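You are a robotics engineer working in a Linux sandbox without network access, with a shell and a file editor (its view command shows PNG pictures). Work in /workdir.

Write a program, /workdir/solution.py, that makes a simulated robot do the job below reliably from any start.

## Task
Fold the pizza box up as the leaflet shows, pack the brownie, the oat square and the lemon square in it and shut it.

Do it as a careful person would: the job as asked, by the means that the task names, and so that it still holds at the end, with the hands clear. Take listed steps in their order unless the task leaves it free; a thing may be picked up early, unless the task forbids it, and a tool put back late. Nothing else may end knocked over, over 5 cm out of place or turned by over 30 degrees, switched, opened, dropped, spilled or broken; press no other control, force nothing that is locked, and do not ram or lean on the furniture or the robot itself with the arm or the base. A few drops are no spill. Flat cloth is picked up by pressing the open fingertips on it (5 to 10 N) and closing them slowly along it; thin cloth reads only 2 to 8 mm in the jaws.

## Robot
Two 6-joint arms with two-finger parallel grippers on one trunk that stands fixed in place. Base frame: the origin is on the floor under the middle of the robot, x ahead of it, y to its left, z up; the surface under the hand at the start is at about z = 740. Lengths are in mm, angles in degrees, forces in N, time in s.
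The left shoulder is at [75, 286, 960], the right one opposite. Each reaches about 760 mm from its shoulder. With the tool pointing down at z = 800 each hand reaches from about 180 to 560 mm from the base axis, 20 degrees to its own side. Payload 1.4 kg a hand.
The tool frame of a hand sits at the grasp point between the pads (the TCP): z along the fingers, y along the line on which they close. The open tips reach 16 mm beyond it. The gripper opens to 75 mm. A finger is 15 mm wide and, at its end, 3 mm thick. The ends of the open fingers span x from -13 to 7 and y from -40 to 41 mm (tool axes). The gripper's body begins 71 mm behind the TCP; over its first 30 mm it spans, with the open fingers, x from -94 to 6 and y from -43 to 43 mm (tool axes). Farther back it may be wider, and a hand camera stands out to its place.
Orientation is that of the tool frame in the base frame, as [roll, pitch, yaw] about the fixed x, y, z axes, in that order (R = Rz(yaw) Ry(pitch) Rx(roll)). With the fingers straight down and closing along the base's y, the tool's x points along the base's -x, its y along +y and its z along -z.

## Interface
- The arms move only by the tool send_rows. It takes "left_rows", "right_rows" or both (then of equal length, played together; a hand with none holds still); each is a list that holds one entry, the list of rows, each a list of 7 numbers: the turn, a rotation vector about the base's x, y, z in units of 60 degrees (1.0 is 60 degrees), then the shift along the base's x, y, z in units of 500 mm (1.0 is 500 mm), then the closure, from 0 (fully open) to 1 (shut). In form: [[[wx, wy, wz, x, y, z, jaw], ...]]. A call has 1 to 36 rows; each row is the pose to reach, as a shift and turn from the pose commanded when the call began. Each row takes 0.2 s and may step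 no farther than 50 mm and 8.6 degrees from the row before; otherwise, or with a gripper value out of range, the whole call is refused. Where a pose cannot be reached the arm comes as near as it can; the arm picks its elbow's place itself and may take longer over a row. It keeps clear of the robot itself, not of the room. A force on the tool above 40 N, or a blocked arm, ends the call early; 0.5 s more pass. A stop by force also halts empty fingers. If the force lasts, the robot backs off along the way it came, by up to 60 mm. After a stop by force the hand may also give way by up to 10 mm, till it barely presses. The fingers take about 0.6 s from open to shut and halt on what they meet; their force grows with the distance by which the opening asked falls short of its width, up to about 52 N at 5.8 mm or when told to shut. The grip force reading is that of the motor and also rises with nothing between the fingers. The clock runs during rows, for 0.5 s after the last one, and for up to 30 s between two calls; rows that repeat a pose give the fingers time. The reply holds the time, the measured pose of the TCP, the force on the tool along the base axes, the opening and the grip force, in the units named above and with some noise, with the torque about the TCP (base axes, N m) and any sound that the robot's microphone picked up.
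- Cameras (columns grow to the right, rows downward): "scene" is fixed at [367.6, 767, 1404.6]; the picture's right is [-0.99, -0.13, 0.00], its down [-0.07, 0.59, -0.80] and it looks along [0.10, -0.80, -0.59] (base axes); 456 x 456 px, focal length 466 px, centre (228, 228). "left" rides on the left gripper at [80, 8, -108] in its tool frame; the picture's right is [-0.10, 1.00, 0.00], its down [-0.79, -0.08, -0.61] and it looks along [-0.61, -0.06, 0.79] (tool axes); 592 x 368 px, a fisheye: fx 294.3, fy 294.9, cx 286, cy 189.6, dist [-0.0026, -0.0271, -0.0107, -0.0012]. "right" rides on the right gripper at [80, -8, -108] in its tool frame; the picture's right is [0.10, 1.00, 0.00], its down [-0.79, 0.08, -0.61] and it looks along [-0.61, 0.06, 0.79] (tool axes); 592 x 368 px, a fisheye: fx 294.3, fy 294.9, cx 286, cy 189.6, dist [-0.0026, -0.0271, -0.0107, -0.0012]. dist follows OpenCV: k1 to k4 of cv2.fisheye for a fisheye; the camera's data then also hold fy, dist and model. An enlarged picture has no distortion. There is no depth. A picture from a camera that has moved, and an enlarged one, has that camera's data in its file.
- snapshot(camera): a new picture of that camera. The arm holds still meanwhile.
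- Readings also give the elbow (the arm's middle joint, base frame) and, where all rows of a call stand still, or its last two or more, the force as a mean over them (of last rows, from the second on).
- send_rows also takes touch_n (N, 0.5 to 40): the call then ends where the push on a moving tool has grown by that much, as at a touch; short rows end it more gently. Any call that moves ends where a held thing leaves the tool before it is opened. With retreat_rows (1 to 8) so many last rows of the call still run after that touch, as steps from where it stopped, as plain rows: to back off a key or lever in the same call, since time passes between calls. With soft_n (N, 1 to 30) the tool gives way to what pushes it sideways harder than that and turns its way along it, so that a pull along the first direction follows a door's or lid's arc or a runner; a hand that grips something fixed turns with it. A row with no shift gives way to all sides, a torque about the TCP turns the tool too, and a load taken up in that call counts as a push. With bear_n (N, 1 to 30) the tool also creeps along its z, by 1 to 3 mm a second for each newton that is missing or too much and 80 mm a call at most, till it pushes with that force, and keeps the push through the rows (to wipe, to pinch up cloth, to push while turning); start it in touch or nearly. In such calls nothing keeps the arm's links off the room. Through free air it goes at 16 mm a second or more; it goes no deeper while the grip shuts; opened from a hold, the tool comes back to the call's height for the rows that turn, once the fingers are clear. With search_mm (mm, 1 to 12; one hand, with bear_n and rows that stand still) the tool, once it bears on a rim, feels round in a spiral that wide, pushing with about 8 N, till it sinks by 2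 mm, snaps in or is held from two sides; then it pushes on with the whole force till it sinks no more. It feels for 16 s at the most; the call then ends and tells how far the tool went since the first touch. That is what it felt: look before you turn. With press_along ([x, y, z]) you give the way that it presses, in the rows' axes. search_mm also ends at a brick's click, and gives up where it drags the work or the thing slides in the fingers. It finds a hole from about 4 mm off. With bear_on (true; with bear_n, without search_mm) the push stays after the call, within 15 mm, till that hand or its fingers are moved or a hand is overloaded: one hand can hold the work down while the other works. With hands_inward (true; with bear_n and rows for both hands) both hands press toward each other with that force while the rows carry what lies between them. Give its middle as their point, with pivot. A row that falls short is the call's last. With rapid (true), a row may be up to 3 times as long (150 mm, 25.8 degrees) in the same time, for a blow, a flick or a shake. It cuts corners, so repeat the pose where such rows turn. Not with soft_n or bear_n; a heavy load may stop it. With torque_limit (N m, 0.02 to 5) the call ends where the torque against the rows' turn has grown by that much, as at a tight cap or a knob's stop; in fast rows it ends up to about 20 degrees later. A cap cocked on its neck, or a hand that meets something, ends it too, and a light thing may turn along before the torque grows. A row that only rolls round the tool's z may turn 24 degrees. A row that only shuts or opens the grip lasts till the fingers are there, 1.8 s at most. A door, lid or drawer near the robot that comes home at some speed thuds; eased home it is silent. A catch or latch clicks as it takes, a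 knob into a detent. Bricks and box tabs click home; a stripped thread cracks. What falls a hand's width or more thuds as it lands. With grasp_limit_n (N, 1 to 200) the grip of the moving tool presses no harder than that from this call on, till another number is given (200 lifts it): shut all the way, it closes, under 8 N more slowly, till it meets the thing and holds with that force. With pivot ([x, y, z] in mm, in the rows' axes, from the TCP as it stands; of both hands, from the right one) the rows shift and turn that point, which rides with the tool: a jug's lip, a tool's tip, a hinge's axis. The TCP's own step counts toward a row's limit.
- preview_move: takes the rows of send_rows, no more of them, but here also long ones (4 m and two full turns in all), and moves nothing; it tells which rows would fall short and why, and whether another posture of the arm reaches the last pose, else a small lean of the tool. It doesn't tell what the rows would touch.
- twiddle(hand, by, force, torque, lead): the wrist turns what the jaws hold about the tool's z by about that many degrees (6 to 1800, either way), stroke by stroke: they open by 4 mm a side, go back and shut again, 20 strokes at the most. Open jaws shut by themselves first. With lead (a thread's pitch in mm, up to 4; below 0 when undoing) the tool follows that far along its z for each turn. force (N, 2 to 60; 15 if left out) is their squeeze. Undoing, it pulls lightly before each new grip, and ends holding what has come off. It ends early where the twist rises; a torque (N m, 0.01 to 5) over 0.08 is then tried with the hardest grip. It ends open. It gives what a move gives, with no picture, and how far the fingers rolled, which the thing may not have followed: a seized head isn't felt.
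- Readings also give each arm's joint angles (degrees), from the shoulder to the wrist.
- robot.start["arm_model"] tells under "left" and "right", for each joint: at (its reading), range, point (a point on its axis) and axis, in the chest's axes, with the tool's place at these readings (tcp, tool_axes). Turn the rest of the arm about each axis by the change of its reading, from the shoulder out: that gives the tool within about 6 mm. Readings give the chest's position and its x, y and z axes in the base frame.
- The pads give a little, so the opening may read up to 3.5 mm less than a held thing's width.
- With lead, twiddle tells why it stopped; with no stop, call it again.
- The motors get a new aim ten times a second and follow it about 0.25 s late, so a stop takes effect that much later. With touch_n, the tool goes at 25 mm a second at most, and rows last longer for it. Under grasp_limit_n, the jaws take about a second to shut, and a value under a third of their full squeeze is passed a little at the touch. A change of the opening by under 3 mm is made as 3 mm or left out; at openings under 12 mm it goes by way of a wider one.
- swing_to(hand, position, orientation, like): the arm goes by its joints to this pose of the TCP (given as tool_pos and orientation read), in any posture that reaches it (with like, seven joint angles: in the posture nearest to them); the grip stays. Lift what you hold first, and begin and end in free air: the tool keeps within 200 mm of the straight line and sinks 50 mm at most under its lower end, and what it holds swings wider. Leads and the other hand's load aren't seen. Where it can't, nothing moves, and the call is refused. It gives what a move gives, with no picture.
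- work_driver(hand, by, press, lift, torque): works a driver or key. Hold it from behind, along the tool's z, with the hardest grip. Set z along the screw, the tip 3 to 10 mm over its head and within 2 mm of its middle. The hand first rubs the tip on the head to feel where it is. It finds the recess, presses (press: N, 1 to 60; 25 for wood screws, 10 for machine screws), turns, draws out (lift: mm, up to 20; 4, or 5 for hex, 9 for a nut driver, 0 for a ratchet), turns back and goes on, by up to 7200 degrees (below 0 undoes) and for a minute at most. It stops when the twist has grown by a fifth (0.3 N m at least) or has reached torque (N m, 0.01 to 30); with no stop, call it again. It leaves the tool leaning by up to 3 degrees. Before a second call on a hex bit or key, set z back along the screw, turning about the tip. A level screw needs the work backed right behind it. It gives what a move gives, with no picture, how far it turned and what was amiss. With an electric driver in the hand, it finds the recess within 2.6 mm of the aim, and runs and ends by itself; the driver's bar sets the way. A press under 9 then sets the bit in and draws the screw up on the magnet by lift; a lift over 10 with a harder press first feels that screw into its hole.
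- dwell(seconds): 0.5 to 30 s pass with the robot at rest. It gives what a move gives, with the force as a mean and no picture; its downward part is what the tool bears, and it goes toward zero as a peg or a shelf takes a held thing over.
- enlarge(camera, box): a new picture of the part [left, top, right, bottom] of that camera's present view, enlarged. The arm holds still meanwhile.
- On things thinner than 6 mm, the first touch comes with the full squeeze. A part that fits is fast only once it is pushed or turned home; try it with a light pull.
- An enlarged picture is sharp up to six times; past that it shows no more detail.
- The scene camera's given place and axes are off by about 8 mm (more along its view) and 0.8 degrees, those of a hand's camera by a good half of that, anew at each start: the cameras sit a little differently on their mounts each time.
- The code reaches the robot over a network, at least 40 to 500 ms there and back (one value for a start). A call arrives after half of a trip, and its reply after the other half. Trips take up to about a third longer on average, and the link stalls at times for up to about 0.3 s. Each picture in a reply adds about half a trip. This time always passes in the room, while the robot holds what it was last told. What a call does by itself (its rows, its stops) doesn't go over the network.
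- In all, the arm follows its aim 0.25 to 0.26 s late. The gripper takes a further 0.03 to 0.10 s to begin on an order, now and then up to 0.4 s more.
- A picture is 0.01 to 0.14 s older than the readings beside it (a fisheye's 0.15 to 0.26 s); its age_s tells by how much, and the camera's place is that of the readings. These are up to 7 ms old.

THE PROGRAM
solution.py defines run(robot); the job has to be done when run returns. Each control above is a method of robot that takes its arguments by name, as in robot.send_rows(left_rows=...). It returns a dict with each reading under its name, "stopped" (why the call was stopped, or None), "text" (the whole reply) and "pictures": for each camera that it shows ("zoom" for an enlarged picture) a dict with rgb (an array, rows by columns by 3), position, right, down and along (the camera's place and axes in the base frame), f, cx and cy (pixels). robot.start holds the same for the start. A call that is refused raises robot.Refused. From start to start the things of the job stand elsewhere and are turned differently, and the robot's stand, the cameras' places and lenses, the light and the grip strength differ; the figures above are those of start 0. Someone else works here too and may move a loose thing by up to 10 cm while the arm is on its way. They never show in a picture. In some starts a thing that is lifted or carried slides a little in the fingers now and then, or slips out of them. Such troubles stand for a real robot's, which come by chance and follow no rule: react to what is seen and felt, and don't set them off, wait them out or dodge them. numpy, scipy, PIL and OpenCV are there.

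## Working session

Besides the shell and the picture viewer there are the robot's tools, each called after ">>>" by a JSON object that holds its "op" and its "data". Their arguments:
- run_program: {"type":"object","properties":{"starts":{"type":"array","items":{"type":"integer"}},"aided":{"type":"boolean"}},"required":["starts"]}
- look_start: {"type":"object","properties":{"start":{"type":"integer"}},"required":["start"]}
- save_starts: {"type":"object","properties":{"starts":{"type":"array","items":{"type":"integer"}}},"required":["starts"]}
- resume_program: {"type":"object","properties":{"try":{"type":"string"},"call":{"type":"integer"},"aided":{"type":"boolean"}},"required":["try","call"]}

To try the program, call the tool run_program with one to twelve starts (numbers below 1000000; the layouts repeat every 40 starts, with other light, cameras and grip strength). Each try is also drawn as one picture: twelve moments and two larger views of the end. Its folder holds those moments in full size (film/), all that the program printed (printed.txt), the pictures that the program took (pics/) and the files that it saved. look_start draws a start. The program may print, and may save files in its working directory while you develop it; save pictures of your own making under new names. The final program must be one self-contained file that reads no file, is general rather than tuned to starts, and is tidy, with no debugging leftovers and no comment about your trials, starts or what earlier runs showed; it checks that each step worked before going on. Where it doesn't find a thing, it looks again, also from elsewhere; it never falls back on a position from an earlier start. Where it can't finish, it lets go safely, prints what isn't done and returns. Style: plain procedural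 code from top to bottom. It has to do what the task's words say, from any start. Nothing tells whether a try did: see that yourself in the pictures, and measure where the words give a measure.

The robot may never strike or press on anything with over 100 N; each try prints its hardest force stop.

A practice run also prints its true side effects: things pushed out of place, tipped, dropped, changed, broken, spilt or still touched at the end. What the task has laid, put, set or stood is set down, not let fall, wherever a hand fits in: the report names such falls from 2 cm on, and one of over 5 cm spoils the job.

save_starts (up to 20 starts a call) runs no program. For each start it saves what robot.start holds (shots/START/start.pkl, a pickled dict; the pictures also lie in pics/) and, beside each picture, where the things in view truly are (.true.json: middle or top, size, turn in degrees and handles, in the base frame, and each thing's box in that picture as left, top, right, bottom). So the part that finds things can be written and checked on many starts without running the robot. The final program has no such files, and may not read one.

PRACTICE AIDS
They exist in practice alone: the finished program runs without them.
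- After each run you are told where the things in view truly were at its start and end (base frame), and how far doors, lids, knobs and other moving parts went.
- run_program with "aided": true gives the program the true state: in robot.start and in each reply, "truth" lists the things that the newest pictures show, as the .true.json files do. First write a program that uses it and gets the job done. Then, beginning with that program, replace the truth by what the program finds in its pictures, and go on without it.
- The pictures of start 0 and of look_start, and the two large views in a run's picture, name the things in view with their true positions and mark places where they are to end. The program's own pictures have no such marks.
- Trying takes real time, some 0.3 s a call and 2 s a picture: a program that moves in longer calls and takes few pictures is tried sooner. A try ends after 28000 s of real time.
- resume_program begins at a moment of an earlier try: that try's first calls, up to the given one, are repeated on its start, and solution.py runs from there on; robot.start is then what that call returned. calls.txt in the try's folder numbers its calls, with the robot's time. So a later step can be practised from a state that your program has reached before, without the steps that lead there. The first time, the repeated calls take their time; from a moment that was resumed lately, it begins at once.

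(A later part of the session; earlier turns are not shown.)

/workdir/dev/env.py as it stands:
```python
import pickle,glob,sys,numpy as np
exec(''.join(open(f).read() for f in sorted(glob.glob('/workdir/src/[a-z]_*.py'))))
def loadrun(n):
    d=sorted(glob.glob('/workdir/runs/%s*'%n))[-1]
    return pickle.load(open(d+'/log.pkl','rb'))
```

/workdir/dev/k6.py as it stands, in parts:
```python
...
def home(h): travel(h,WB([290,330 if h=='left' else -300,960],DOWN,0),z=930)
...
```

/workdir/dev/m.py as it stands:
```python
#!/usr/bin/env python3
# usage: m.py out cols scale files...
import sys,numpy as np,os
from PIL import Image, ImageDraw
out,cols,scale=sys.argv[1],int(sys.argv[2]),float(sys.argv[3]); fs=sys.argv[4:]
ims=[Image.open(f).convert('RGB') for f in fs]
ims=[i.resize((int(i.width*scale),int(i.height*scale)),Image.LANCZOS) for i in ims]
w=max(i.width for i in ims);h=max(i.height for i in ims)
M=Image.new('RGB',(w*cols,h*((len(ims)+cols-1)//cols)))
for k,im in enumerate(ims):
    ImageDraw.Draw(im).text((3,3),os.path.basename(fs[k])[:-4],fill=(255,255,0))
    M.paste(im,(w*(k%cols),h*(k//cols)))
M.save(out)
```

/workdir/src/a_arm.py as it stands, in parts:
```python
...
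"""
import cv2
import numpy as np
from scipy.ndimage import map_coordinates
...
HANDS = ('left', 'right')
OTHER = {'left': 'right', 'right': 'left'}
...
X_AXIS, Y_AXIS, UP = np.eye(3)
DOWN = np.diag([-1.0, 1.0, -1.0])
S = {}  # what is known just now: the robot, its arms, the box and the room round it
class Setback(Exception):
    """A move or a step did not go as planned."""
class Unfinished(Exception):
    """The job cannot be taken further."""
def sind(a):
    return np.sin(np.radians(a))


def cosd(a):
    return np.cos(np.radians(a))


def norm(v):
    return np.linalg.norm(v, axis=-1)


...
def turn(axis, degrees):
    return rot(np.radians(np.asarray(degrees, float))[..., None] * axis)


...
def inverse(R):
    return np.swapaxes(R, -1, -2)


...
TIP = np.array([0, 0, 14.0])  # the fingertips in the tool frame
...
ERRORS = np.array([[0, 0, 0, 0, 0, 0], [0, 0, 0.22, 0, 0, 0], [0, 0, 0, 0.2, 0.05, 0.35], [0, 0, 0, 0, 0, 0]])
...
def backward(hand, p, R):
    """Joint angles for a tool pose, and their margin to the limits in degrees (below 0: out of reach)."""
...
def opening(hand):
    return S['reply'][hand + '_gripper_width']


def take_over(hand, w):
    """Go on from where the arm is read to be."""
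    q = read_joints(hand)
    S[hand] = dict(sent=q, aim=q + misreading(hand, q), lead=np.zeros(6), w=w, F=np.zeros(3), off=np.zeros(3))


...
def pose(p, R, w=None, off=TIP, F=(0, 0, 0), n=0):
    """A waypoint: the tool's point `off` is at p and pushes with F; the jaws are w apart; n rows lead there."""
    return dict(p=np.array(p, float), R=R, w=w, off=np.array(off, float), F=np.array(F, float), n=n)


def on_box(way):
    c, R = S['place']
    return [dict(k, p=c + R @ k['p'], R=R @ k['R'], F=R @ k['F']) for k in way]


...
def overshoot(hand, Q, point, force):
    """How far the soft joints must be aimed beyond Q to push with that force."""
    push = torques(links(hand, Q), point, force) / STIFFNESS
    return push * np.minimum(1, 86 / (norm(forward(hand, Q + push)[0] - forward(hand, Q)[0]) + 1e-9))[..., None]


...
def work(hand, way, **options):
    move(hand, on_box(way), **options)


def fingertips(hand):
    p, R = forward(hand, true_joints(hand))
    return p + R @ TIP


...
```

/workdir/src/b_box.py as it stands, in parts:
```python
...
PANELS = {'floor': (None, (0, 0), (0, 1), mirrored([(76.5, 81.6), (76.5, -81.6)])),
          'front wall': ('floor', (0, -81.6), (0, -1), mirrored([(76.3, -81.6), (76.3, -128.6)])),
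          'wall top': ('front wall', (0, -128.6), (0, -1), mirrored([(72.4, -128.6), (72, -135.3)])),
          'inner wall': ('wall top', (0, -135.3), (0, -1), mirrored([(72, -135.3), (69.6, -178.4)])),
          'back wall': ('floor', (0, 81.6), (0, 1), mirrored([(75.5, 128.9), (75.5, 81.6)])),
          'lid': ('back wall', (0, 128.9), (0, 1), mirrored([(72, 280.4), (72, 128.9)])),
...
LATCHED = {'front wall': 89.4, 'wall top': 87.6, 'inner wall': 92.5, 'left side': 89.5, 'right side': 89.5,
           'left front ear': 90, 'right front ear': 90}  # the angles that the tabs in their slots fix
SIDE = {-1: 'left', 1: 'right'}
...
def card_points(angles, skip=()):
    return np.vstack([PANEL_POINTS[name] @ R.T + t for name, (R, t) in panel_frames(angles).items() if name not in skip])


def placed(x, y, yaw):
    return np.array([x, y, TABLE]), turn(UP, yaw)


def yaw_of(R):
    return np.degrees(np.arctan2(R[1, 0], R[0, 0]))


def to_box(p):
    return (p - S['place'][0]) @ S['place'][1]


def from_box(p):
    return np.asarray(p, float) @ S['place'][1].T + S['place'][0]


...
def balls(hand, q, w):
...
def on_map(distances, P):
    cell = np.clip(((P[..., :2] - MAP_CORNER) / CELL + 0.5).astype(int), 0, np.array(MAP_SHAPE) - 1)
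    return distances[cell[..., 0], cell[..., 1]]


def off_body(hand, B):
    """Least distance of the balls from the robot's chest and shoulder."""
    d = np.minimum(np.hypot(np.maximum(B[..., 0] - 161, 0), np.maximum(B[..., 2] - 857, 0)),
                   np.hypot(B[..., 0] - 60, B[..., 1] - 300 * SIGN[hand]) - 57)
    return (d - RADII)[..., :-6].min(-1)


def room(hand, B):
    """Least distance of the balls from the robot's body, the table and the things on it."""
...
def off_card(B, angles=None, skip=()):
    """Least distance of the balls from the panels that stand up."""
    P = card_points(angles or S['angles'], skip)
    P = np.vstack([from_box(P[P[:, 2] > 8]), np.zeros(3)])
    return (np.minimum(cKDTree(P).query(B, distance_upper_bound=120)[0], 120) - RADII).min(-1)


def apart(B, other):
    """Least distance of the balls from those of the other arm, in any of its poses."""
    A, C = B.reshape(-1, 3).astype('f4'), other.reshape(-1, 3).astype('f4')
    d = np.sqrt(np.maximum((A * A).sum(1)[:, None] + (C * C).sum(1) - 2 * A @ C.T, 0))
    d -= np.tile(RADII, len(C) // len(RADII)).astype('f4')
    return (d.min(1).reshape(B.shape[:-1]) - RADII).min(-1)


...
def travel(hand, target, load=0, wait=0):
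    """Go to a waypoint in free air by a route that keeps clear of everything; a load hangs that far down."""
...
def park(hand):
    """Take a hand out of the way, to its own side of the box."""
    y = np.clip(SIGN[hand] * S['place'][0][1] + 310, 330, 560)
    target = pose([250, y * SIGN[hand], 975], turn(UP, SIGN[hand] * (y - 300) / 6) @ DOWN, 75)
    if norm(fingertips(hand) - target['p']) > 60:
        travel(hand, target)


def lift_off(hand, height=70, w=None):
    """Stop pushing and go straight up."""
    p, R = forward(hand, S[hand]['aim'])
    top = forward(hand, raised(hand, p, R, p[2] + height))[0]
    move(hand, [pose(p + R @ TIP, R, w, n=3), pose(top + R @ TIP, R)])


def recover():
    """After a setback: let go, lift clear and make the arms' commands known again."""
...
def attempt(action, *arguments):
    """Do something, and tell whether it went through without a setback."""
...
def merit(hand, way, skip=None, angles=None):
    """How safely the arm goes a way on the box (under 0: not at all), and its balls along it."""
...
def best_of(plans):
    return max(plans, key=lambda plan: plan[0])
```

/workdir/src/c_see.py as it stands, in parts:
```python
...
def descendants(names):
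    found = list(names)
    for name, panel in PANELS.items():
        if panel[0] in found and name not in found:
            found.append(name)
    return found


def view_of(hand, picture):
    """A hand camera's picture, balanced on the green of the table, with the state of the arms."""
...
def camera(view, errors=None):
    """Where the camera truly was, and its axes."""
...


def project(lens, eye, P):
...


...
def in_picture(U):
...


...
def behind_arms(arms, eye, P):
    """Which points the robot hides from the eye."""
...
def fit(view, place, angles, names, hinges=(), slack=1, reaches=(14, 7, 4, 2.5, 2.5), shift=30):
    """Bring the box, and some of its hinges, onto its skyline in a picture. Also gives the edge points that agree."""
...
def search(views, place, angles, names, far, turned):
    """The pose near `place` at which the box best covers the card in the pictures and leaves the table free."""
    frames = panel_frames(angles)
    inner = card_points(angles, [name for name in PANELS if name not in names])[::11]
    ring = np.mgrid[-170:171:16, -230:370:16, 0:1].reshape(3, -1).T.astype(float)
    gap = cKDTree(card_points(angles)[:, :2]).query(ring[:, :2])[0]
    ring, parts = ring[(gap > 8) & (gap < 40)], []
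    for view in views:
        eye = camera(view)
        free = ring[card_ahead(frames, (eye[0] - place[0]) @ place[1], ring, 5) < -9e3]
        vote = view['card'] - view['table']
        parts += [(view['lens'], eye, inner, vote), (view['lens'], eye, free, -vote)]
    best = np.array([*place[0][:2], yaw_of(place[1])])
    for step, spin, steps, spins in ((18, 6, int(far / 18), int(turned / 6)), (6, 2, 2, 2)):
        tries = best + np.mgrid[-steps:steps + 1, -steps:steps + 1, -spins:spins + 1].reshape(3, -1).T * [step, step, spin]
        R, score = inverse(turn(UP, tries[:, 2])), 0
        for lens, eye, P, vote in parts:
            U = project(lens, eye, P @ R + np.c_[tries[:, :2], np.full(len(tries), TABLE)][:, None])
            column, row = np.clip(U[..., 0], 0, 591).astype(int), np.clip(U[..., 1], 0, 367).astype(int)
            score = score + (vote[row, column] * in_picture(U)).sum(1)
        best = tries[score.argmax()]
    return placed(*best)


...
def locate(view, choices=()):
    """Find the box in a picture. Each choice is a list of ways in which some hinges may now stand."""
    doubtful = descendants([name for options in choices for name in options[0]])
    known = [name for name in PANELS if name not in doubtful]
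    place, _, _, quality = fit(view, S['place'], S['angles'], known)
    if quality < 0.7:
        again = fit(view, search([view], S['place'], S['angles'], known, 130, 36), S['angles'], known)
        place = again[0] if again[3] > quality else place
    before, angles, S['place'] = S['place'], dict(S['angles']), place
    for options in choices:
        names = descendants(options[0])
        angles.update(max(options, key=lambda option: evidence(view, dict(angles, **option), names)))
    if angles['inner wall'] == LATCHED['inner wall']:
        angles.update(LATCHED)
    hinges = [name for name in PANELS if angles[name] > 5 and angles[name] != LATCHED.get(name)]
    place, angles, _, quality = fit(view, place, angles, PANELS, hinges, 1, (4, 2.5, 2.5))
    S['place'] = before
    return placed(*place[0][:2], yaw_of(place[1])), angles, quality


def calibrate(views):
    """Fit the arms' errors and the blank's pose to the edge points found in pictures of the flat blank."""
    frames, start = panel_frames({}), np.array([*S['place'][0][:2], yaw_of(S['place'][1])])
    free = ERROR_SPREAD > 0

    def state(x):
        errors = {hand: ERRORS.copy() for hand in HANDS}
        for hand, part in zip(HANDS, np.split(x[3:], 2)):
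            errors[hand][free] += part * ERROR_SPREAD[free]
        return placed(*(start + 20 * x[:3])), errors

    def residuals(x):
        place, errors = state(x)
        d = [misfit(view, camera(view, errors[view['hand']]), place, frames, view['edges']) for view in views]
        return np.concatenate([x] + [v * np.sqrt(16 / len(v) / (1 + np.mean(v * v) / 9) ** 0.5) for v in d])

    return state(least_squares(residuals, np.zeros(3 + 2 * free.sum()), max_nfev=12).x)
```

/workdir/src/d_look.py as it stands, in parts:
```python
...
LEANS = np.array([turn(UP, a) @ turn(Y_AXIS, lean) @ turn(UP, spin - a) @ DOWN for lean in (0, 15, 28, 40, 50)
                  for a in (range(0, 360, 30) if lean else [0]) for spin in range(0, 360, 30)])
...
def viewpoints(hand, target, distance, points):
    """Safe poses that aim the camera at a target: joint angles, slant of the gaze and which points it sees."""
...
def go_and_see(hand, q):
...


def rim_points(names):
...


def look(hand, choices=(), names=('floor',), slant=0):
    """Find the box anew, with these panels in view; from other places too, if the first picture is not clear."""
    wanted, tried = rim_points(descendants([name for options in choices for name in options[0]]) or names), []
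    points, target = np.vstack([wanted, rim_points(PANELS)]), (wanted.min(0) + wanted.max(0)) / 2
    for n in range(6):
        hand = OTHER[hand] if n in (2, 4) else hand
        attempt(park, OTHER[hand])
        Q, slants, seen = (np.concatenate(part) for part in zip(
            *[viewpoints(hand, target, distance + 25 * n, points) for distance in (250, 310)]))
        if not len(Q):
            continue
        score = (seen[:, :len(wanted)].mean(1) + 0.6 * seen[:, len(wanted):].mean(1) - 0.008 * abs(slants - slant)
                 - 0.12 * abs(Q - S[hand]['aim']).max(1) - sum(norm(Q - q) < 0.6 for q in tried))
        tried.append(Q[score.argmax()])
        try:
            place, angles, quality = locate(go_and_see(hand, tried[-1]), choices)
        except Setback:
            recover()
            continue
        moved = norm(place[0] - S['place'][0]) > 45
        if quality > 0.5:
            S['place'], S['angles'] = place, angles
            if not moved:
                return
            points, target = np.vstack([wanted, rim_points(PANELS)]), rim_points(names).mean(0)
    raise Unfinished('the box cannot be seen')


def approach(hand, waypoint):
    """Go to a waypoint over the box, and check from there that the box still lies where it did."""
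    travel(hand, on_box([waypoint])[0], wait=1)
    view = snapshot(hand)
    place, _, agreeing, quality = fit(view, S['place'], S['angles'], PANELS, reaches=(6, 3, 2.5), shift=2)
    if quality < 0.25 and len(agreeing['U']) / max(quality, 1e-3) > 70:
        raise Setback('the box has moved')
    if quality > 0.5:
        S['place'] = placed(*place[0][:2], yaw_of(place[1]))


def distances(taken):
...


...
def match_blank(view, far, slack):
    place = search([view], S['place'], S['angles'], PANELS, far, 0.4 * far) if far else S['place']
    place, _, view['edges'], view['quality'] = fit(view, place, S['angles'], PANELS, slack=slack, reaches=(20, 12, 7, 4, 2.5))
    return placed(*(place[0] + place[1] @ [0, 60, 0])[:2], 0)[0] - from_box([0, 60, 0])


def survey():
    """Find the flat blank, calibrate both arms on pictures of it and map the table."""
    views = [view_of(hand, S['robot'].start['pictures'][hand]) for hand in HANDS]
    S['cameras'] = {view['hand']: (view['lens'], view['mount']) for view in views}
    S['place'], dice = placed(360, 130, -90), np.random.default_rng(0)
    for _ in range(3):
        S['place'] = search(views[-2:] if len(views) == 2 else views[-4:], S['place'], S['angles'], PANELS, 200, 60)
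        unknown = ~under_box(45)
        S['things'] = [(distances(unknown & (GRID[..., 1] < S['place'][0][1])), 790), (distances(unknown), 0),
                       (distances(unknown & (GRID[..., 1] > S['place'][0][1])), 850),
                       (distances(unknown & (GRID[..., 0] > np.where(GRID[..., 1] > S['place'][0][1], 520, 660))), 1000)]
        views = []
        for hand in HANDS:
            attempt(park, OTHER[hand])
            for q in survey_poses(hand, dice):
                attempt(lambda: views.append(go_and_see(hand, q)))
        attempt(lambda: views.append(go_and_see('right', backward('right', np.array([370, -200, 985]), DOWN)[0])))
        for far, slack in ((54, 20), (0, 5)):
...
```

```bash
cd /workdir && df -h /workdir | tail -1 && du -sh runs && python3 - <<'E'
import re
p='src/a_arm.py';s=open(p).read()
s=s.replace('import cv2\nimport numpy as np','from itertools import product\n\nimport cv2\nimport numpy as np')
s=s.replace('''def on_box(way):''','''def shifted(k, by, **changes):
    return dict(k, p=k['p'] + by, **changes)


def sided(s, way):
    """A way as it is (s = 1), or its mirror image across the box for the other hand (s = -1)."""
    M, N = np.diag([s, 1, 1]), np.diag([1, s, 1])
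    return [dict(k, p=M @ k['p'], R=M @ k['R'] @ N, off=N @ k['off'], F=M @ k['F']) for k in way]


def on_box(way):''')
open(p,'w').write(s)
p='src/b_box.py';s=open(p).read()
s=s.replace('''def to_box(p):''','''def spot_of(place):
    return np.array([*place[0][:2], yaw_of(place[1])])


def to_box(p):''')
open(p,'w').write(s)
p='src/c_see.py';s=open(p).read()
s=s.replace("best = np.array([*place[0][:2], yaw_of(place[1])])","best = spot_of(place)")
s=s.replace("return placed(*place[0][:2], yaw_of(place[1])), angles, quality","return placed(*spot_of(place)), angles, quality")
s=s.replace("np.array([*S['place'][0][:2], yaw_of(S['place'][1])])","spot_of(S['place'])")
open(p,'w').write(s)
p='src/d_look.py';s=open(p).read()
s=s.replace("placed(*place[0][:2], yaw_of(place[1]))","placed(*spot_of(place))")
s=s.replace("""    return placed(*(place[0] + place[1] @ [0, 60, 0])[:2], 0)[0] - from_box([0, 60, 0])\n""","")
s=s.replace("""    place, _, view['edges'], view['quality'] = fit(view, place""","""    _, _, view['edges'], view['quality'] = fit(view, place""")
a=s.index('def look(hand');b=s.index('def approach')
s=s[:a]+'''def look(choices=(), names=('floor',), slant=0, only=None):
    """Find the box anew, with these panels in view; from other places too, if the first picture is not clear."""
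    names, tried = descendants([name for options in choices for name in options[0]]) or names, []
    hand = only or min(HANDS, key=lambda hand: norm(fingertips(hand) - S['place'][0]))
    for n in range(6):
        if not only:
            hand = OTHER[hand] if n in (2, 4) else hand
            attempt(park, OTHER[hand])
        wanted = rim_points(names)
        points, target = np.vstack([wanted, rim_points(PANELS)]), (wanted.min(0) + wanted.max(0)) / 2
        Q, slants, seen = (np.concatenate(part) for part in zip(
            *[viewpoints(hand, target, distance + 25 * n, points) for distance in (250, 310)]))
        if not len(Q):
            continue
        score = (seen[:, :len(wanted)].mean(1) + 0.6 * seen[:, len(wanted):].mean(1) - 0.008 * abs(slants - slant)
                 - 0.12 * abs(Q - S[hand]['aim']).max(1) - sum(norm(Q - q) < 0.6 for q in tried))
        tried.append(Q[score.argmax()])
        try:
            place, angles, quality = locate(go_and_see(hand, tried[-1]), choices)
        except Setback:
            recover()
            continue
        if quality > 0.5:
            moved = norm(place[0] - S['place'][0]) > 45
            S['place'], S['angles'] = place, angles
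            if not moved:
                return
    raise Unfinished('the box cannot be seen')


'''+s[b:]
s=s.replace("search(views[-2:] if len(views) == 2 else views[-4:], S","search(views[-4:], S")
s=s.replace("""790), (distances(unknown), 0),
""","""790),
""")
open(p,'w').write(s)
E
cat > src/e_fold.py <<'E'
# ---------------------------------------------------------------- shifting the box and holding it down

def on_table(points):
    """How far behind the table's front edge these points of the box are."""
    return from_box(points)[..., 0].min() - S['edge']


def slide(way, low):
    """Poses in the box frame of a hand that slides the box through these places."""
    return [pose(to_box(c + R @ low['p']), S['place'][1].T @ R @ low['R'], low['w'], F=low['F']) for c, R in way]


def drag(target):
    """Press on the box with open jaws and slide it to a place, or part of the way there."""
    here, spots = spot_of(S['place']), (0, 40) + (170,) * int(S['angles']['back wall'] < 5)
    for part in (1, 0.5, 0.25):
        stops, plans = [placed(*(here + (target - here) * t)) for t in np.linspace(0, part, 4)], []
        for hand, y, pitch, spin in product(HANDS, spots, (0, 20, -20), range(0, 360, 30)):
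            way = slide(stops, pose([0, y, 3], turn(UP, spin) @ turn(Y_AXIS, pitch) @ DOWN, 66, F=-12 * UP))
            way = [shifted(way[0], 60 * UP, F=0 * UP)] + way + [shifted(way[-1], 60 * UP, F=0 * UP)]
            score = min(merit(hand, way)[0], on_table([k['p'] for k in way]) - 25, 40)
            if score > 0:
                score = min(score, merit(hand, way[:2], ())[0])
            plans.append((score - abs(pitch) / 5 - abs(y - 40) / 15, hand, way))
        score, hand, way = best_of(plans)
        if score > 5:
            break
    if score < -5:
        raise Setback('the box cannot be dragged')
    first, last = way[1], way[-2]
    pull = 5 * (last['p'] - first['p']) / max(norm(last['p'] - first['p']), 8)
    park(OTHER[hand])
    approach(hand, way[0])
    work(hand, [shifted(first, 10 * UP, F=0 * UP), dict(first, F=0 * UP), first])
    work(hand, [dict(k, F=k['F'] + pull) for k in way[1:-1]], step=10, swing=2)
    work(hand, [dict(last, n=2), dict(last, F=0 * UP), way[-1]])
    S['place'] = stops[-1]


def free_places(ideal):
    """Where the box is, and where it can be slid without touching anything, nearest to the ideal place first."""
    here, P = spot_of(S['place']), card_points(S['angles'])[::4]
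    spots = ideal + np.mgrid[-60:91:15, -120:121:15, -24:25:12].reshape(3, -1).T
    spots = np.vstack([here, spots[np.abs(spots - here).max(1) > 8]])
    gaps = []
    for t in np.linspace(0, 1, 6):
        at = here + t * (spots - here)
        Q = P[:, :2] @ inverse(turn(UP, at[:, 2]))[:, :2, :2] + at[:, None, :2]
        gaps.append(np.minimum(on_map(S['things'][0][0], Q), Q[..., 0] - 160).min(1))
    free = (np.min(gaps, 0) >= min(gaps[0][0] - 2, 8)) & (gaps[-1] >= 14)
    free[0] = gaps[0][0] > 2 or not free.any()
    cost = norm((spots - ideal) * [1, 0.5, 2.2]) - 25 * (np.arange(len(spots)) == 0)
    return spots[free][cost[free].argsort()]


def arrange(ideal, planner, *arguments):
    """Plan a step, after sliding the box to a place that suits it."""
    for turns_left in range(5, -1, -1):
        place, plans = S['place'], []
        for spot in free_places(np.array(ideal, float))[:60] if turns_left else [spot_of(place)]:
            S['place'] = placed(*spot)
            here = norm(spot - spot_of(place)) < 1
            plan = planner(*arguments)
            plans.append((plan[0] + 5 * here, here, spot, plan))
            if plans[-1][0] > 11:
                break
        S['place'] = place
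        score, here, spot, plan = best_of(plans)
        if here and score > 0:
            return plan[1:]
        if here:
            break
        attempt(drag, spot)
        look()
    raise Unfinished('the arms do not reach the box')


def holds(hand, spots, press, turns=LEANS):
    """Ways to press on the box with shut fingers at one of the spots: score, spot, turn and balls."""
    turns, spots = np.tile(turns, (len(spots), 1, 1)), np.repeat(spots, len(turns), 0)
    c, R = from_box(spots), S['place'][1] @ turns
    Q, margin = backward(hand, c - R @ TIP, R)
    spots, turns, c, Q, margin = (v[(margin > 6) & (c[:, 0] > S['edge'] + 15)] for v in (spots, turns, c, Q, margin))
    B, aimed = balls(hand, Q, 0), balls(hand, Q + overshoot(hand, Q, c, -press * UP), 0)
    score = np.min([(margin - 3) * 3, room(hand, B) * 2, off_body(hand, aimed) * 2], 0)
    for lift in (0, 25, 50):
        score[score > 10] = np.minimum(score[score > 10], 3 * off_card(B[score > 10] + lift * UP))
    return [v[score > 10] for v in (score, spots, turns, B, aimed)]


def best_hold(options, other):
    """The hold that keeps best clear of the other arm."""
    score, spots, turns, B, aimed = options
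    if other is None or not len(score):
        return -99, None
    gap = np.minimum(apart(B, other), apart(aimed, other)) - 15
    total = np.minimum(np.minimum(score, gap), 36) + 0.02 * (np.minimum(score, 60) + np.minimum(gap, 60))
    return total.max(), pose(spots[total.argmax()], turns[total.argmax()], 0)


def hold_down(hand, hold, press):
    park(OTHER[hand])
    approach(hand, shifted(hold, 65 * UP))
    work(hand, [shifted(hold, 10 * UP), hold, dict(hold, F=-press * UP)], grasp_limit_n=20)


def range_of(name, low, high):
    return [{name: angle} for angle in range(low, high + 1, 2)]


# ---------------------------------------------------------------- sides, wings and the lid's flap

# Each of them: the middle of its crease, its length and the angle at which it should come to rest.
FLAPS = {'left side': ((-76.5, 0), 45.4, 87), 'right side': ((76.5, 0), 45.4, 87), 'lid flap': ((0, 280.4), 38.1, 30),
         'left lid wing': ((-72, 212), 37.8, 93), 'right lid wing': ((72, 212), 37.8, 93)}


def flap_grip(name, side, pitch, shift):
    """How a hand stands astride a flap: `side` tells which finger is the inner one."""
    inward = -np.array([*PANELS[name][2], 0.0])
    R = np.array([np.cross(inward * side, -UP), inward * side, -UP]).T @ turn(Y_AXIS, pitch)
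    return dict(crease=np.array([*FLAPS[name][0], 1.5]) + shift * np.cross(UP, inward), inward=inward,
                length=FLAPS[name][1], side=side, R=R, heel=-4 * np.sign(pitch))


def astride(g, a, z, tilt, span, w, press=0, along=0, finger=1, n=0):
    """The inner fingertip (finger -1: the outer) a inside the crease and z over it; a tilt lifts the outer one."""
    return pose(g['crease'] + a * g['inward'] + z * UP, turn(np.cross(UP, g['inward']), tilt) @ g['R'], w,
                (g['heel'], finger * g['side'] * (span / 2 + 1), 14), along * g['inward'] - press * UP, n)


def ratchet(hand, g, start, level):
    """With one finger on the crease, take the flap's edge on the other and tilt it up, a little more each time."""
    L = g['length']
    wide = L + 13
    approach(hand, astride(g, 7, 60, level, wide, wide))
    work(hand, [astride(g, 7, 12, level, wide, wide), astride(g, 7, 1.5, level, wide, wide, n=2),
                astride(g, 7, 1.5, level, wide, wide, 17, 2)], grasp_limit_n=20)
    work(hand, [astride(g, 1, 1.5, level, L, L, 17, 1, n=4)], wait=1)
    for tilt in (30, 45, 48)[int(start > 8) + int(start > 20):]:
        work(hand, [astride(g, 2, 1.5, level, L, 0, 17, 2)], wait=5, grasp_limit_n=10)
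        span = opening(hand)
        work(hand, [astride(g, 3, 1.5, tilt, span, 0, 17)], swing=5)
        slipped = opening(hand) < max(span - 9, 0.6 * L)
        work(hand, [astride(g, 3, 1.5, tilt, wide, wide, 17, n=3)])
        if slipped or tilt == 48:
            break
        work(hand, [astride(g, 3, 1.5, level, wide, wide, 17)])
    work(hand, [astride(g, 3, 1.5, tilt - 10, wide, wide, 5), astride(g, 15, 10, 10, wide, wide),
                astride(g, 25, 20, 2, 75, 75, n=3), astride(g, 25, 60, 2, 75, 75)])


def stroke_way(g, start, end, top=42, press=17):
    """Fold a raised flap over with the outer finger while the inner one holds the box down; and the way back."""
    L = g['length']
    a = min(68 - L * cosd(start), L + 11)

    def point(angle, r):
        return np.array([-r * cosd(angle) - 1.5 * sind(angle), r * sind(angle) - 1.5 * cosd(angle)])

    def polar(v):
        return norm(v), np.degrees(np.arctan2(v[1], -v[0]))

    last = min(end, 90 + top)
    (d0, e0), (d1, e1) = polar(point(start, L) - [a, 1.5]), polar(point(last, L) - [a, 1.5])
    first_depth, last_depth = d0 * sind(e0 - 2), max(8, d1 * sind(e1 - top))
    way = [astride(g, a, 55, 2, 75, 75), astride(g, a, 10, 2, 75, 75), astride(g, a, 1.5, 2, 75, 75, n=2),
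           astride(g, a, 1.5, 2, 75, 75, press)]
    for t in np.linspace(0, 1, int((last - start) / 6) + 1):
        d, e = polar(point(start + t * (last - start), L) - [a, 1.5])
        depth = first_depth + t * (last_depth - first_depth)
        w, tilt = np.sqrt(d * d - depth * depth) - 1, min(top, e - np.degrees(np.arcsin(depth / d)))
        way.append(astride(g, a, 1.5, tilt, w, w, press, 3))
    for i, angle in enumerate(np.linspace(last, end, int((end - last) / 4) + 1)[1:]):
        tip = point(angle, L - last_depth)
        d, e = polar(tip - [a, 3])
        w, tilt = d - 2, min(top, e)
        way.append(astride(g, *tip, tilt, w, w, min(24, press + (angle - last) / 1.5), 7 * (180 - angle) / 45, -1, 1 if i else 3))
    return way, [astride(g, a, 1.5, tilt, w, w, 12), astride(g, a, 1.5, 12, 70, 70, 12, n=7),
                 astride(g, a, 1.5, 12, 70, 70), astride(g, a, 55, 5, 70, 70)]


def stroke(hand, g, start, end):
    way, back = stroke_way(g, start, end)
    approach(hand, way[0])
    work(hand, way[1:], wait=1, grasp_limit_n=40)
    work(hand, back)


def plan_flap(name):
    plans, L = [], FLAPS[name][1]
    for side, pitch, shift in product((1, -1), (0, 12, -12, 24, -24), (0, -15, 15)):
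        g = flap_grip(name, side, pitch, shift)
        way = [astride(g, 7, 60, -5, L + 13, L + 13), astride(g, 7, 1.5, -5, L + 13, L + 13, 17), astride(g, 3, 1.5, 48, L, L, 17)]
        if FLAPS[name][2] > 40:
            way += [astride(g, 35, 1.5, 2, 75, 75, 17), astride(g, L + 11, 1.5, 42, 30, 30, 20), astride(g, L + 11, 55, 5, 70, 70)]
        for hand in HANDS:
            score = min(merit(hand, way, descendants([name]))[0], on_table([k['p'] for k in way]) - 15, 24)
            plans.append((score - abs(pitch) / 4 - abs(shift) / 5, hand, g))
    return best_of(plans)


def fold_flap(name, ideal):
    """Fold a flap beyond its angle, in stages, until it springs back to that angle."""
    goal = FLAPS[name][2]
    end, levels = 16.5 + goal / 0.595, [-4.5, -3, -6]
    for _ in range(12):
        hand, g = arrange(ideal, plan_flap, name)
        start = S['angles'][name]
        park(OTHER[hand])
        if start < 30:
            attempt(ratchet, hand, g, start, levels[0])
            levels = levels[1:] + levels[:1]
        elif start < 66:
            attempt(stroke, hand, g, start, 115 if start < 50 else 140)
        elif attempt(stroke, hand, g, start, end):
            end = min(end + 5, 177)
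        look([range_of(name, -4, 110)], slant=25 * (start < 30))
        if S['angles'][name] > goal - 3.5:
            return
    raise Unfinished('the %s does not stay folded' % name)


# ---------------------------------------------------------------- the ears

def ear_name(sx, sy):
    return SIDE[sx] + (' front ear' if sy < 0 else ' back ear')


def ear_way(sx, sy, pitch, end, r=43, z=22):
    """Sweep an ear round with the inner finger and pinch it against its side wall; and the way back."""
    R, depth, start = turn(X_AXIS, pitch) @ turn(UP, 90) @ DOWN, 43 - z, S['angles'][ear_name(sx, sy)]
    edge = 7 + depth * np.tan(np.radians(max(pitch, 0))) if sy > 0 else 6 + (depth - 2) * np.tan(np.radians(41 - pitch))
    wall = 76.5 + 30 * cosd(S['angles'][SIDE[sx] + ' side'])

    def at(e, up=0):
        inner = wall - r * sind(e) + 1.5 * cosd(e) + 5 * np.clip(3 * cosd(e), 0, 1)
        w = max(wall + 1.5 + np.interp(e, [125, 150], [7, 0]) - inner, 13)
        push = np.interp(e, [start, start + 20, 125, 150], [0, 2, 3, 0]) * np.array([-sx * cosd(e), -sy * sind(e), 0])
        return pose([sx * (inner + w / 2), sy * (78.25 + r * cosd(e) + 1.5 * sind(e) + edge), z + up], R, w, F=push)

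    sweep = [at(start - 14, 45), at(start - 14)] + [at(e) for e in np.arange(end, start - 14, -8)[::-1]]
    return sweep, [dict(k, F=np.zeros(3)) for k in [at(e) for e in (150, 135, 120, 105, 90, 72)] + [at(72, 45)]]


def plan_ear(sx, sy):
    spots = [(x, y, 3) for x in (-45, 0, 45) for y in (-112, -45, 0, 45, 112) if np.hypot(x - 60 * sx, y - 78 * sy) > 90]
    plans = [(-99,)]
    for hand in HANDS:
        own = [(*merit(hand, ear_way(sx, sy, pitch, 166)[0][::2]), pitch) for pitch in (0, 12, 24)]
        if best_of(own)[0] > best_of(plans)[0]:
            options = holds(OTHER[hand], spots, 15)
            for score, B, pitch in own:
                clear, hold = best_hold(options, B)
                plans.append((min(min(score, 36) - pitch / 10, clear), hand, pitch, hold))
    return best_of(plans)


def sweep_ear(sx, sy, end, hand, pitch, hold):
    hold_down(OTHER[hand], hold, 15)
    sweep, back = ear_way(sx, sy, pitch, end)
    approach(hand, sweep[0])
    work(hand, sweep[1:-5], grasp_limit_n=200)
    work(hand, sweep[-5:], wait=1)
    work(hand, back)
    park(hand)
    lift_off(OTHER[hand])


def fold_ear(sx, sy, ideal):
    name = ear_name(sx, sy)
    for end in (166, 168, 170, 172, 172):
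        attempt(sweep_ear, sx, sy, end, *arrange(ideal, plan_ear, sx, sy))
        look([range_of(name, -10, 110)])
        if S['angles'][name] > 82:
            return
    raise Unfinished('the %s does not stay folded' % name)


# ---------------------------------------------------------------- the front wall

FRONT = [{'front wall': a, 'wall top': 0.42 * b, 'inner wall': 0.58 * b}
         for a in range(0, 92, 4) for b in range(0, 151, 10) if b < 3 * a + 5]
FRONT.append({name: LATCHED[name] for name in FRONT[0]})


def tip_way(sx, lean, cam, angle=45):
    """Clamp a side wall, tip the tray onto its front strip, so that the table bends that, and set it down."""
    R = turn(X_AXIS, -lean) @ turn(UP, 90 * cam) @ DOWN
    grip, hinge = np.array([78 * sx, -15, 14]), np.array([0, -81.6, 0])

    def at(a, press):
        return pose(hinge + turn(X_AXIS, a) @ (grip - hinge), turn(X_AXIS, a) @ R, 0, F=-press * UP)

    up = [at(a, 4) for a in np.linspace(0, angle, 7)[1:]]
    return ([pose(grip + 65 * UP, R, 45), pose(grip, R, 45), pose(grip, R, 0, n=5)], up,
            up[-2::-1] + [at(0, 0), pose(grip, R, 35, n=3), pose(grip + 65 * UP, R, 35)])


def plan_tip():
    plans = []
    for hand, sx, lean, cam in product(HANDS, SIDE, (5, 15, 25), (1, -1)):
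        ways = tip_way(sx, lean, cam)
        score = min(merit(hand, ways[0] + ways[1])[0], on_table([0, -115, 0]), 30)
        plans.append((score - abs(lean - 15) / 5 - 4 * (cam < 0), hand, ways))
    return best_of(plans)


def tip_tray(hand, ways):
    park(OTHER[hand])
    approach(hand, ways[0][0])
    work(hand, ways[0][1:], grasp_limit_n=200)
    if not 1 < opening(hand) < 6:
        raise Setback('the side wall is not in the jaws')
    work(hand, ways[1], swing=4)
    work(hand, ways[2], swing=4)


def strip_point(front, top, r):
    """(y, z) on the outer face of the inner wall, r from its crease, with the front wall and the top folded so far."""
    def along(a):
        return np.array([-cosd(a), sind(a)])

    return [-81.6, 1.5] + 47 * along(front) + 6.7 * along(front + top / 2) + r * along(front + top) + 1.5 * along(front + top - 90)


def roll_way(pitch, x):
    """For the right hand: raise the front strip, push it up and over the ears, and fold the inner wall down."""
    R, front = turn(Y_AXIS, pitch) @ turn(UP, 180) @ DOWN, S['angles']['front wall']
    top = S['angles']['wall top'] + S['angles']['inner wall']

    def at(y, z, w, finger, F=(0, 0), n=0):
        return pose([x, y, z], R, w, (4, -finger * w / 2, 14), (0, *F), n)

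    def against(a, b):
        return strip_point(a, b, 46) - [0, 14] if a + b < 90 else strip_point(a, b, 32)

    rise = []
    if front < 32:
        y, z = against(front, top)
        rise = [at(y - 12, z + 55, 70, -1), at(y - 12, max(z, 4), 70, -1), at(y, max(z, 4), 70, -1, (2.5, 0))]
        for a in np.linspace(front, 86, 9)[1:]:
            rise.append(at(*against(a, top + 0.35 * (a - front)), np.interp(a, [25, 60], [70, 45]), -1,
                           (np.interp(a, [20, 90], [3, 3.5]), np.interp(a, [20, 70], [1.5, 0]))))
        rise += [at(*against(65, 18), 45, -1), at(*against(42, 6), 45, -1), at(*against(42, 6) + [0, 55], 45, -1)]
        front, top = 42, 6
    if top < 50:
        over = [at(*against(front, top) + [-14, 55], 4, 1, n=4), at(*against(front, top) + [-14, 0], 4, 1)]
        over += [at(*against(front + t * (90 - front), top + t * max(34 - top, 0)) - [5, 0], w, 1, (f, 0))
                 for t, w, f in ((0.27, 8, 1), (0.54, 24, 2), (0.79, 40, 3), (1, 56, 4))]
        over += [at(*strip_point(90, b, 32) - [4 * cosd(b), 0], 62, 1, np.array([cosd(b) + 0.1, -sind(b)]) * (2.5 + b / 18))
                 for b in (48, 60, 72, 84, 96)]
    else:
        y, z = strip_point(front, 0, -12)
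        over = [at(y - 14, z + 75, 75, -1), at(y - 14, z + 30, 75, -1)]
        over += [at(*strip_point(a, top, 32) + [-4, 2], 62, 1, (2, -2)) for a in (70, 80, 90)]
    down = [at(*strip_point(90, b, 32), w, 1, (-g, -f), 2) for b, w, g, f in
            ((110, 62, 2, 8), (124, 56, 3, 8), (136, 42, 2, 8), (148, 30, 0, 7), (160, 21, 0, 5), (172, 14, 0, 4), (180, 8, 0, 3))]
    return rise, over, down


def plan_roll():
    plans = [(-99,)]
    for s, hand in SIDE.items():
        own = []
        for pitch, x in product((10, 22, 35), (10, 35)):
            ways = [sided(s, way) for way in roll_way(pitch, x)]
            own.append((*merit(hand, sum(ways, [])), ways, (35 - pitch) / 10 + (35 - x) / 20))
        if best_of(own)[0] > best_of(plans)[0]:
            floor = holds(OTHER[hand], [(x * s, y, 3) for x in (-35, -20, 0, 20) for y in (10, 30, 50)], 20)
            wall = holds(OTHER[hand], [(-48 * s, -75.5, 66)], 30, LEANS[(abs(LEANS[:, 0, 1]) > 0.8) & (LEANS[:, 2, 2] < -0.85)])
            for score, B, ways, oddity in own:
                if score > 0:
                    (clear, hold), (free, seat) = best_hold(floor, B[-18::2]), best_hold(wall, B[-1:])
                    plans.append((min(score, clear, free + 4, 30) - oddity, hand, ways, hold, seat))
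    return best_of(plans)


def roll_over(hand, ways, hold, seat):
    """Roll the inner wall over the ears, pinch the double wall and press it down till its tabs click home."""
    holder, (rise, over, down) = OTHER[hand], ways
    hold_down(holder, hold, 20)
    approach(hand, (rise + over)[0])
    work(hand, (rise + over)[1:], grasp_limit_n=200)
    work(hand, down)
    work(hand, [dict(down[-1], w=0, n=6)], grasp_limit_n=8)
    lift_off(holder)
    if not 7 < opening(hand) < 14:
        raise Setback('the inner wall is not down')
    travel(holder, on_box([shifted(seat, 30 * UP)])[0])
    seat = shifted(seat, -14 * UP)
    work(holder, [seat] + [dict(seat, F=-press * UP, n=3) for press in (8, 16, 24, 30)], wait=2)
    lift_off(holder, 50)
    park(holder)
    lift_off(hand, w=35)


def fold_front(ideal):
    for _ in range(7):
        if S['angles']['front wall'] < 9:
            attempt(tip_tray, *arrange(ideal, plan_tip))
        else:
            attempt(roll_over, *arrange(ideal, plan_roll))
        look([FRONT], slant=25)
        if S['angles']['inner wall'] == LATCHED['inner wall']:
            return
    raise Unfinished('the front wall does not lock')


E
grep -n "tip_way" runs/03[0-4]*/solution.py | grep -v def | head; grep -n -A6 "tip_way(" runs/033*/solution.py | tail -22; cat runs/033*/out.txt | cut -c1-160 | head
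```

```text
/dev/vda        252G  2.2G   80G   3% /
545M	runs
runs/033_start34/solution.py:702:    up,back=tip_way(-1,15,1,45)
590:def tip_way(sx, lean, cam, angle):
591-    """Clamp a side wall, tip the tray onto its front strip, so that the table bends that, and set it down."""
592-    R = turn(X_AXIS, -lean) @ turn(UP, 90 * cam) @ DOWN
593-    grip, hinge = np.array([79.5 * sx, -15, 14]), np.array([0, -81.6, 0])
594-
595-    def at(a, press):
596-        return pose(hinge + turn(X_AXIS, a) @ (grip - hinge), turn(X_AXIS, a) @ R, 0, F=-press * UP)
--
702:    up,back=tip_way(-1,15,1,45)
703-    Q,m,B,_=reach('left',on_box(up));say('tip',m.min(),room('left',B).min())
704-    travel('left',on_box(up)[0]);work('left',up[1:],grasp_limit_n=200,swing=5);rep('tipped','left');zoom_at((0,0,60),450)
705-    work('left',back,swing=5);rep('down','left');setbox()
706-    A=S['angles'];best=(-99,)
707-    for pitch in(15,25,35,45):
708-      for x in(10,25,40):
tip 18.813296650439238 27.94199082170981
93 tipped l -79,-44,57 e4,-11,-3 F-1,3,-8 w2.2 | 371,144,-88 t42 bw-2 fw42 lbe61 lfe82 ls86 rbe73 rfe75 rs79
95 down l -79,-15,79 e0,0,-0 F-0,1,4 w35.1 | 398,146,-89 fw15 lfe73 ls85 rfe71
roll 27.25 15 25 -4.49264547530371 [-20.  50.   3.] [ 0.3 -0.6 -0.8]
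99 rise r 25,-152,58 e2,9,4 F-0,4,2 w55.5 | 399,146,-89 fw41 iw8 lfe76 ls80 rfe73 wt9
100 rise r 25,-64,83 e1,13,0 F-0,4,1 w40.7 | 399,146,-89 fw95 iw12 lfe115 ls77 rfe110 rs75 wt17
101 over r 25,-47,50 e0,10,5 F-1,1,-11 w40.3 | 399,146,-89 iw28 lfe118 rfe118 rs78 wt48
102 swap r 25,-44,48 e-1,46,2 F1,-7,-0 w61.0 | 399,146,-89 fw81 iw68 lfe88 ls87 rfe88 rs87 wt52
103 down r 25,-52,29 e1,22,-9 F1,-3,-6 w37.4 | 399,146,-89 fw89 iw106 ls89 rs89 wt57
105 down r 25,-73,17 e2,19,-5 F0,-3,-1 w7.8 | 399,146,-89 iw109 wt54
```

```bash
cd /workdir && python3 - <<'E'
import pickle,numpy as np
L=pickle.load(open('tmp/lay.pkl','rb'))
print({k:v for k,v in L[3].items() if not k.startswith('pizza box ')}.keys())
for n in('brownie','oat square','lemon square','serving board'):
    print(n,L[3][n],set(tuple(L[s][n]['size']) for s in L if n in L[s]))
for s in range(40):
    T=L[s];b=T['pizza box'];B=T['serving board'];c=T.get('carbon cartridge',{}).get('centre',[0,0])
    print(s,'box',b['centre'][:2],b['yaw'],'edge',c[0]-164,'cy',c[1],'board',B['centre'][:2],B['yaw'])
E
dev/m.py tmp/a.png 3 1 shots/{1,5,9,14,22,30}/pics/000_right.png
```

```text
dict_keys(['pizza box', 'brownie', 'oat square', 'lemon square', 'blue tray', 'sponge rack'])
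brownie {'name': 'brownie', 'centre': [588.0, -155.0, 761.0], 'size': [48.0, 48.0, 19.0], 'yaw': 32.0, 'tilt': 0, 'foot_top_z': [752.0, 771.0], 'box': [102, 232, 134, 263]} {(48.0, 48.0, 19.0)}
oat square {'name': 'oat square', 'centre': [547.0, -75.0, 761.0], 'size': [48.0, 48.0, 19.0], 'yaw': 22.0, 'tilt': 0, 'foot_top_z': [752.0, 771.0], 'box': [123, 213, 159, 247]} {(48.0, 48.0, 19.0)}
lemon square {'name': 'lemon square', 'centre': [505.0, 5.0, 761.0], 'size': [48.0, 48.0, 19.0], 'yaw': 31.0, 'tilt': 0, 'foot_top_z': [752.0, 771.0], 'box': [150, 187, 190, 226]} {(48.0, 48.0, 19.0)}Traceback (most recent call last):
  File "<stdin>", line 5, in <module>
KeyError: 'serving board'
```

View /workdir/tmp/a.png

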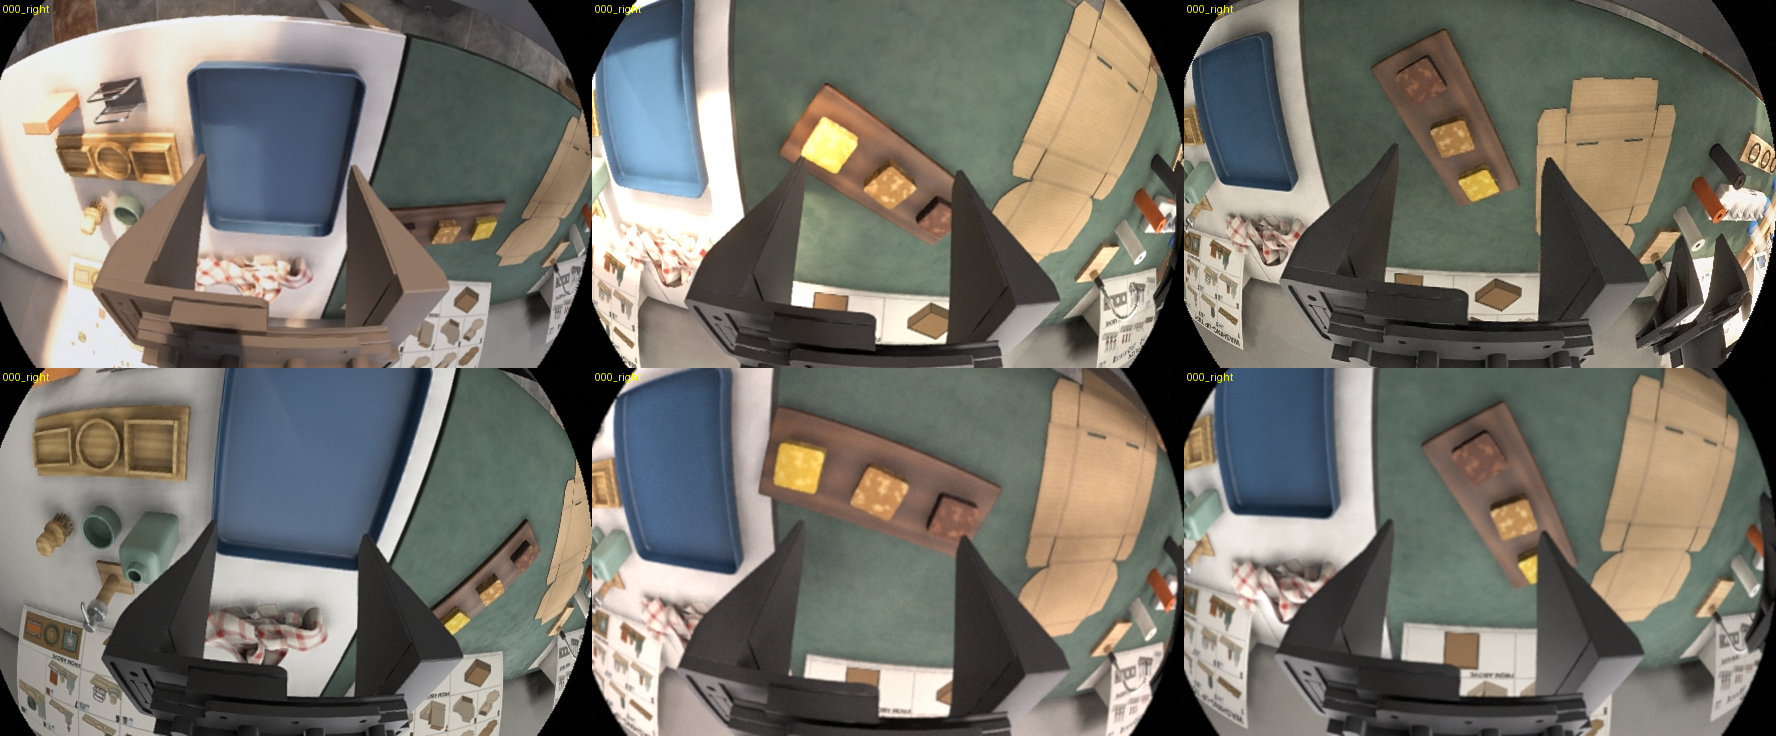

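```bash
cd /workdir && cat > tmp/t_cake.py <<'E'
exec(open('/workdir/dev/env.py').read())
import json
from PIL import Image
CAKE=42
def squares(views, middle, radius, top, step=1.5):
    axis = np.arange(-radius, radius + 1, step)
    grid, half, found = np.dstack([*np.meshgrid(axis, axis, indexing='ij'), 0 * np.add.outer(axis, axis)]), round(CAKE / 2 / step), []
    for yaw in range(0, 90, 6):
        P, sides, count, inner = grid @ turn(UP, yaw).T + [*middle[:2], top], 0, 0.3, 0
        for view in views:
            U = project(view['lens'], camera(view), P)
            tint = cv2.remap(view['tint'] * np.float32(WT), U.astype('f4'), None, cv2.INTER_LINEAR)
            warm = cv2.blur(((tint[..., 0] > 0.24*WT[0]) & in_picture(U)).astype('f4'), (2*half-3,) * 2)
            parts = []
            for a, kernel in enumerate(((2 * half - 4, 1), (1, 2 * half - 4))):
                line = cv2.blur(tint, kernel)
                change = norm(np.roll(line, 1, a) - np.roll(line, -1, a))
                parts += [np.roll(change / (change + C0), s * half, a) for s in SIDE]
            seen = warm > 0.85
            sides, count = sides + np.array(parts) * seen, count + in_picture(U)
        score = np.exp(np.log(sides / count + 0.02).mean(0))
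        peaks = (score == cv2.dilate(score, np.ones((15, 15)))) & (score > 0.15)
        found += [(s, p, yaw) for s, p in zip(score[peaks], P[peaks])]
    best = []
    for square in sorted(found, key=lambda f: -f[0]):
        if all(norm(square[1] - other[1]) > 40 for other in best): best.append(square)
    return best
LAY=pickle.load(open('/workdir/tmp/lay.pkl','rb'))
WT=[2,1.5,1];C0=.12
S['errors']={h:ERRORS for h in HANDS}
for s in range(40):
    st=pickle.load(open(f'/workdir/shots/{s}/start.pkl','rb'));S['reply']=st
    for h in HANDS: take_over(h,75)
    v=view_of('right',st['pictures']['right']);T=LAY[s]
    C={n:np.array([*T[n]['centre'][:2],771]) for n in('brownie','oat square','lemon square') if n in T}
    eye=camera(v);vis={n:c for n,c in C.items() if in_picture(project(v['lens'],eye,c)) and not behind_arms(v['arms'],eye[0],c+np.array([[0,0,0],[20,20,0],[-20,20,0],[20,-20,0],[-20,-20,0.]])).any() and norm(c-eye[0])<430}
    if 'brownie' not in vis: continue
    F=squares([v],C['oat square'],200,771);o=''
    for sc,p,yaw in F[:5]:
        n=min(C,key=lambda n:norm(C[n]-p));d=norm(C[n]-p)
        o+=f" {n[0] if d<25 else '-'}{sc:.2f}"+(f"({d:.0f},{(yaw-T[n]['yaw']+45)%90-45:.0f})" if d<25 else '')
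    print(s,''.join(n[0] for n in vis),o)
E
time python3 tmp/t_cake.py
```

```text
0 b  -0.54 -0.52 -0.43 -0.41 -0.41
9 bo  -0.59 -0.53 o0.42(9,11) -0.40 -0.40
13 bo  o0.51(23,-9) -0.48 -0.45 -0.45 -0.43
15 b  -0.48 -0.47 -0.46 -0.44 l0.43(21,-5)
16 bol  l0.53(2,15) -0.49 o0.48(7,6) -0.45 b0.40(12,2)
18 bo  l0.57(24,-3) -0.50 o0.47(22,0) -0.46 -0.40
19 bo  l0.46(19,4) o0.45(11,7) b0.39(7,3) -0.38 -0.37
23 bol  -0.54 -0.50 -0.45 -0.45 -0.42
25 bo  o0.46(7,8) -0.42 -0.39 -0.37 -0.35
29 bol  l0.58(24,-7) o0.53(21,8) -0.47 -0.46 -0.46
30 b  -0.54 -0.52 o0.52(20,0) o0.46(23,0) -0.41
35 bol  l0.55(16,2) o0.49(8,-1) -0.45 -0.43 -0.42
real	0m9.691s
user	0m7.396s
sys	0m0.474s
```

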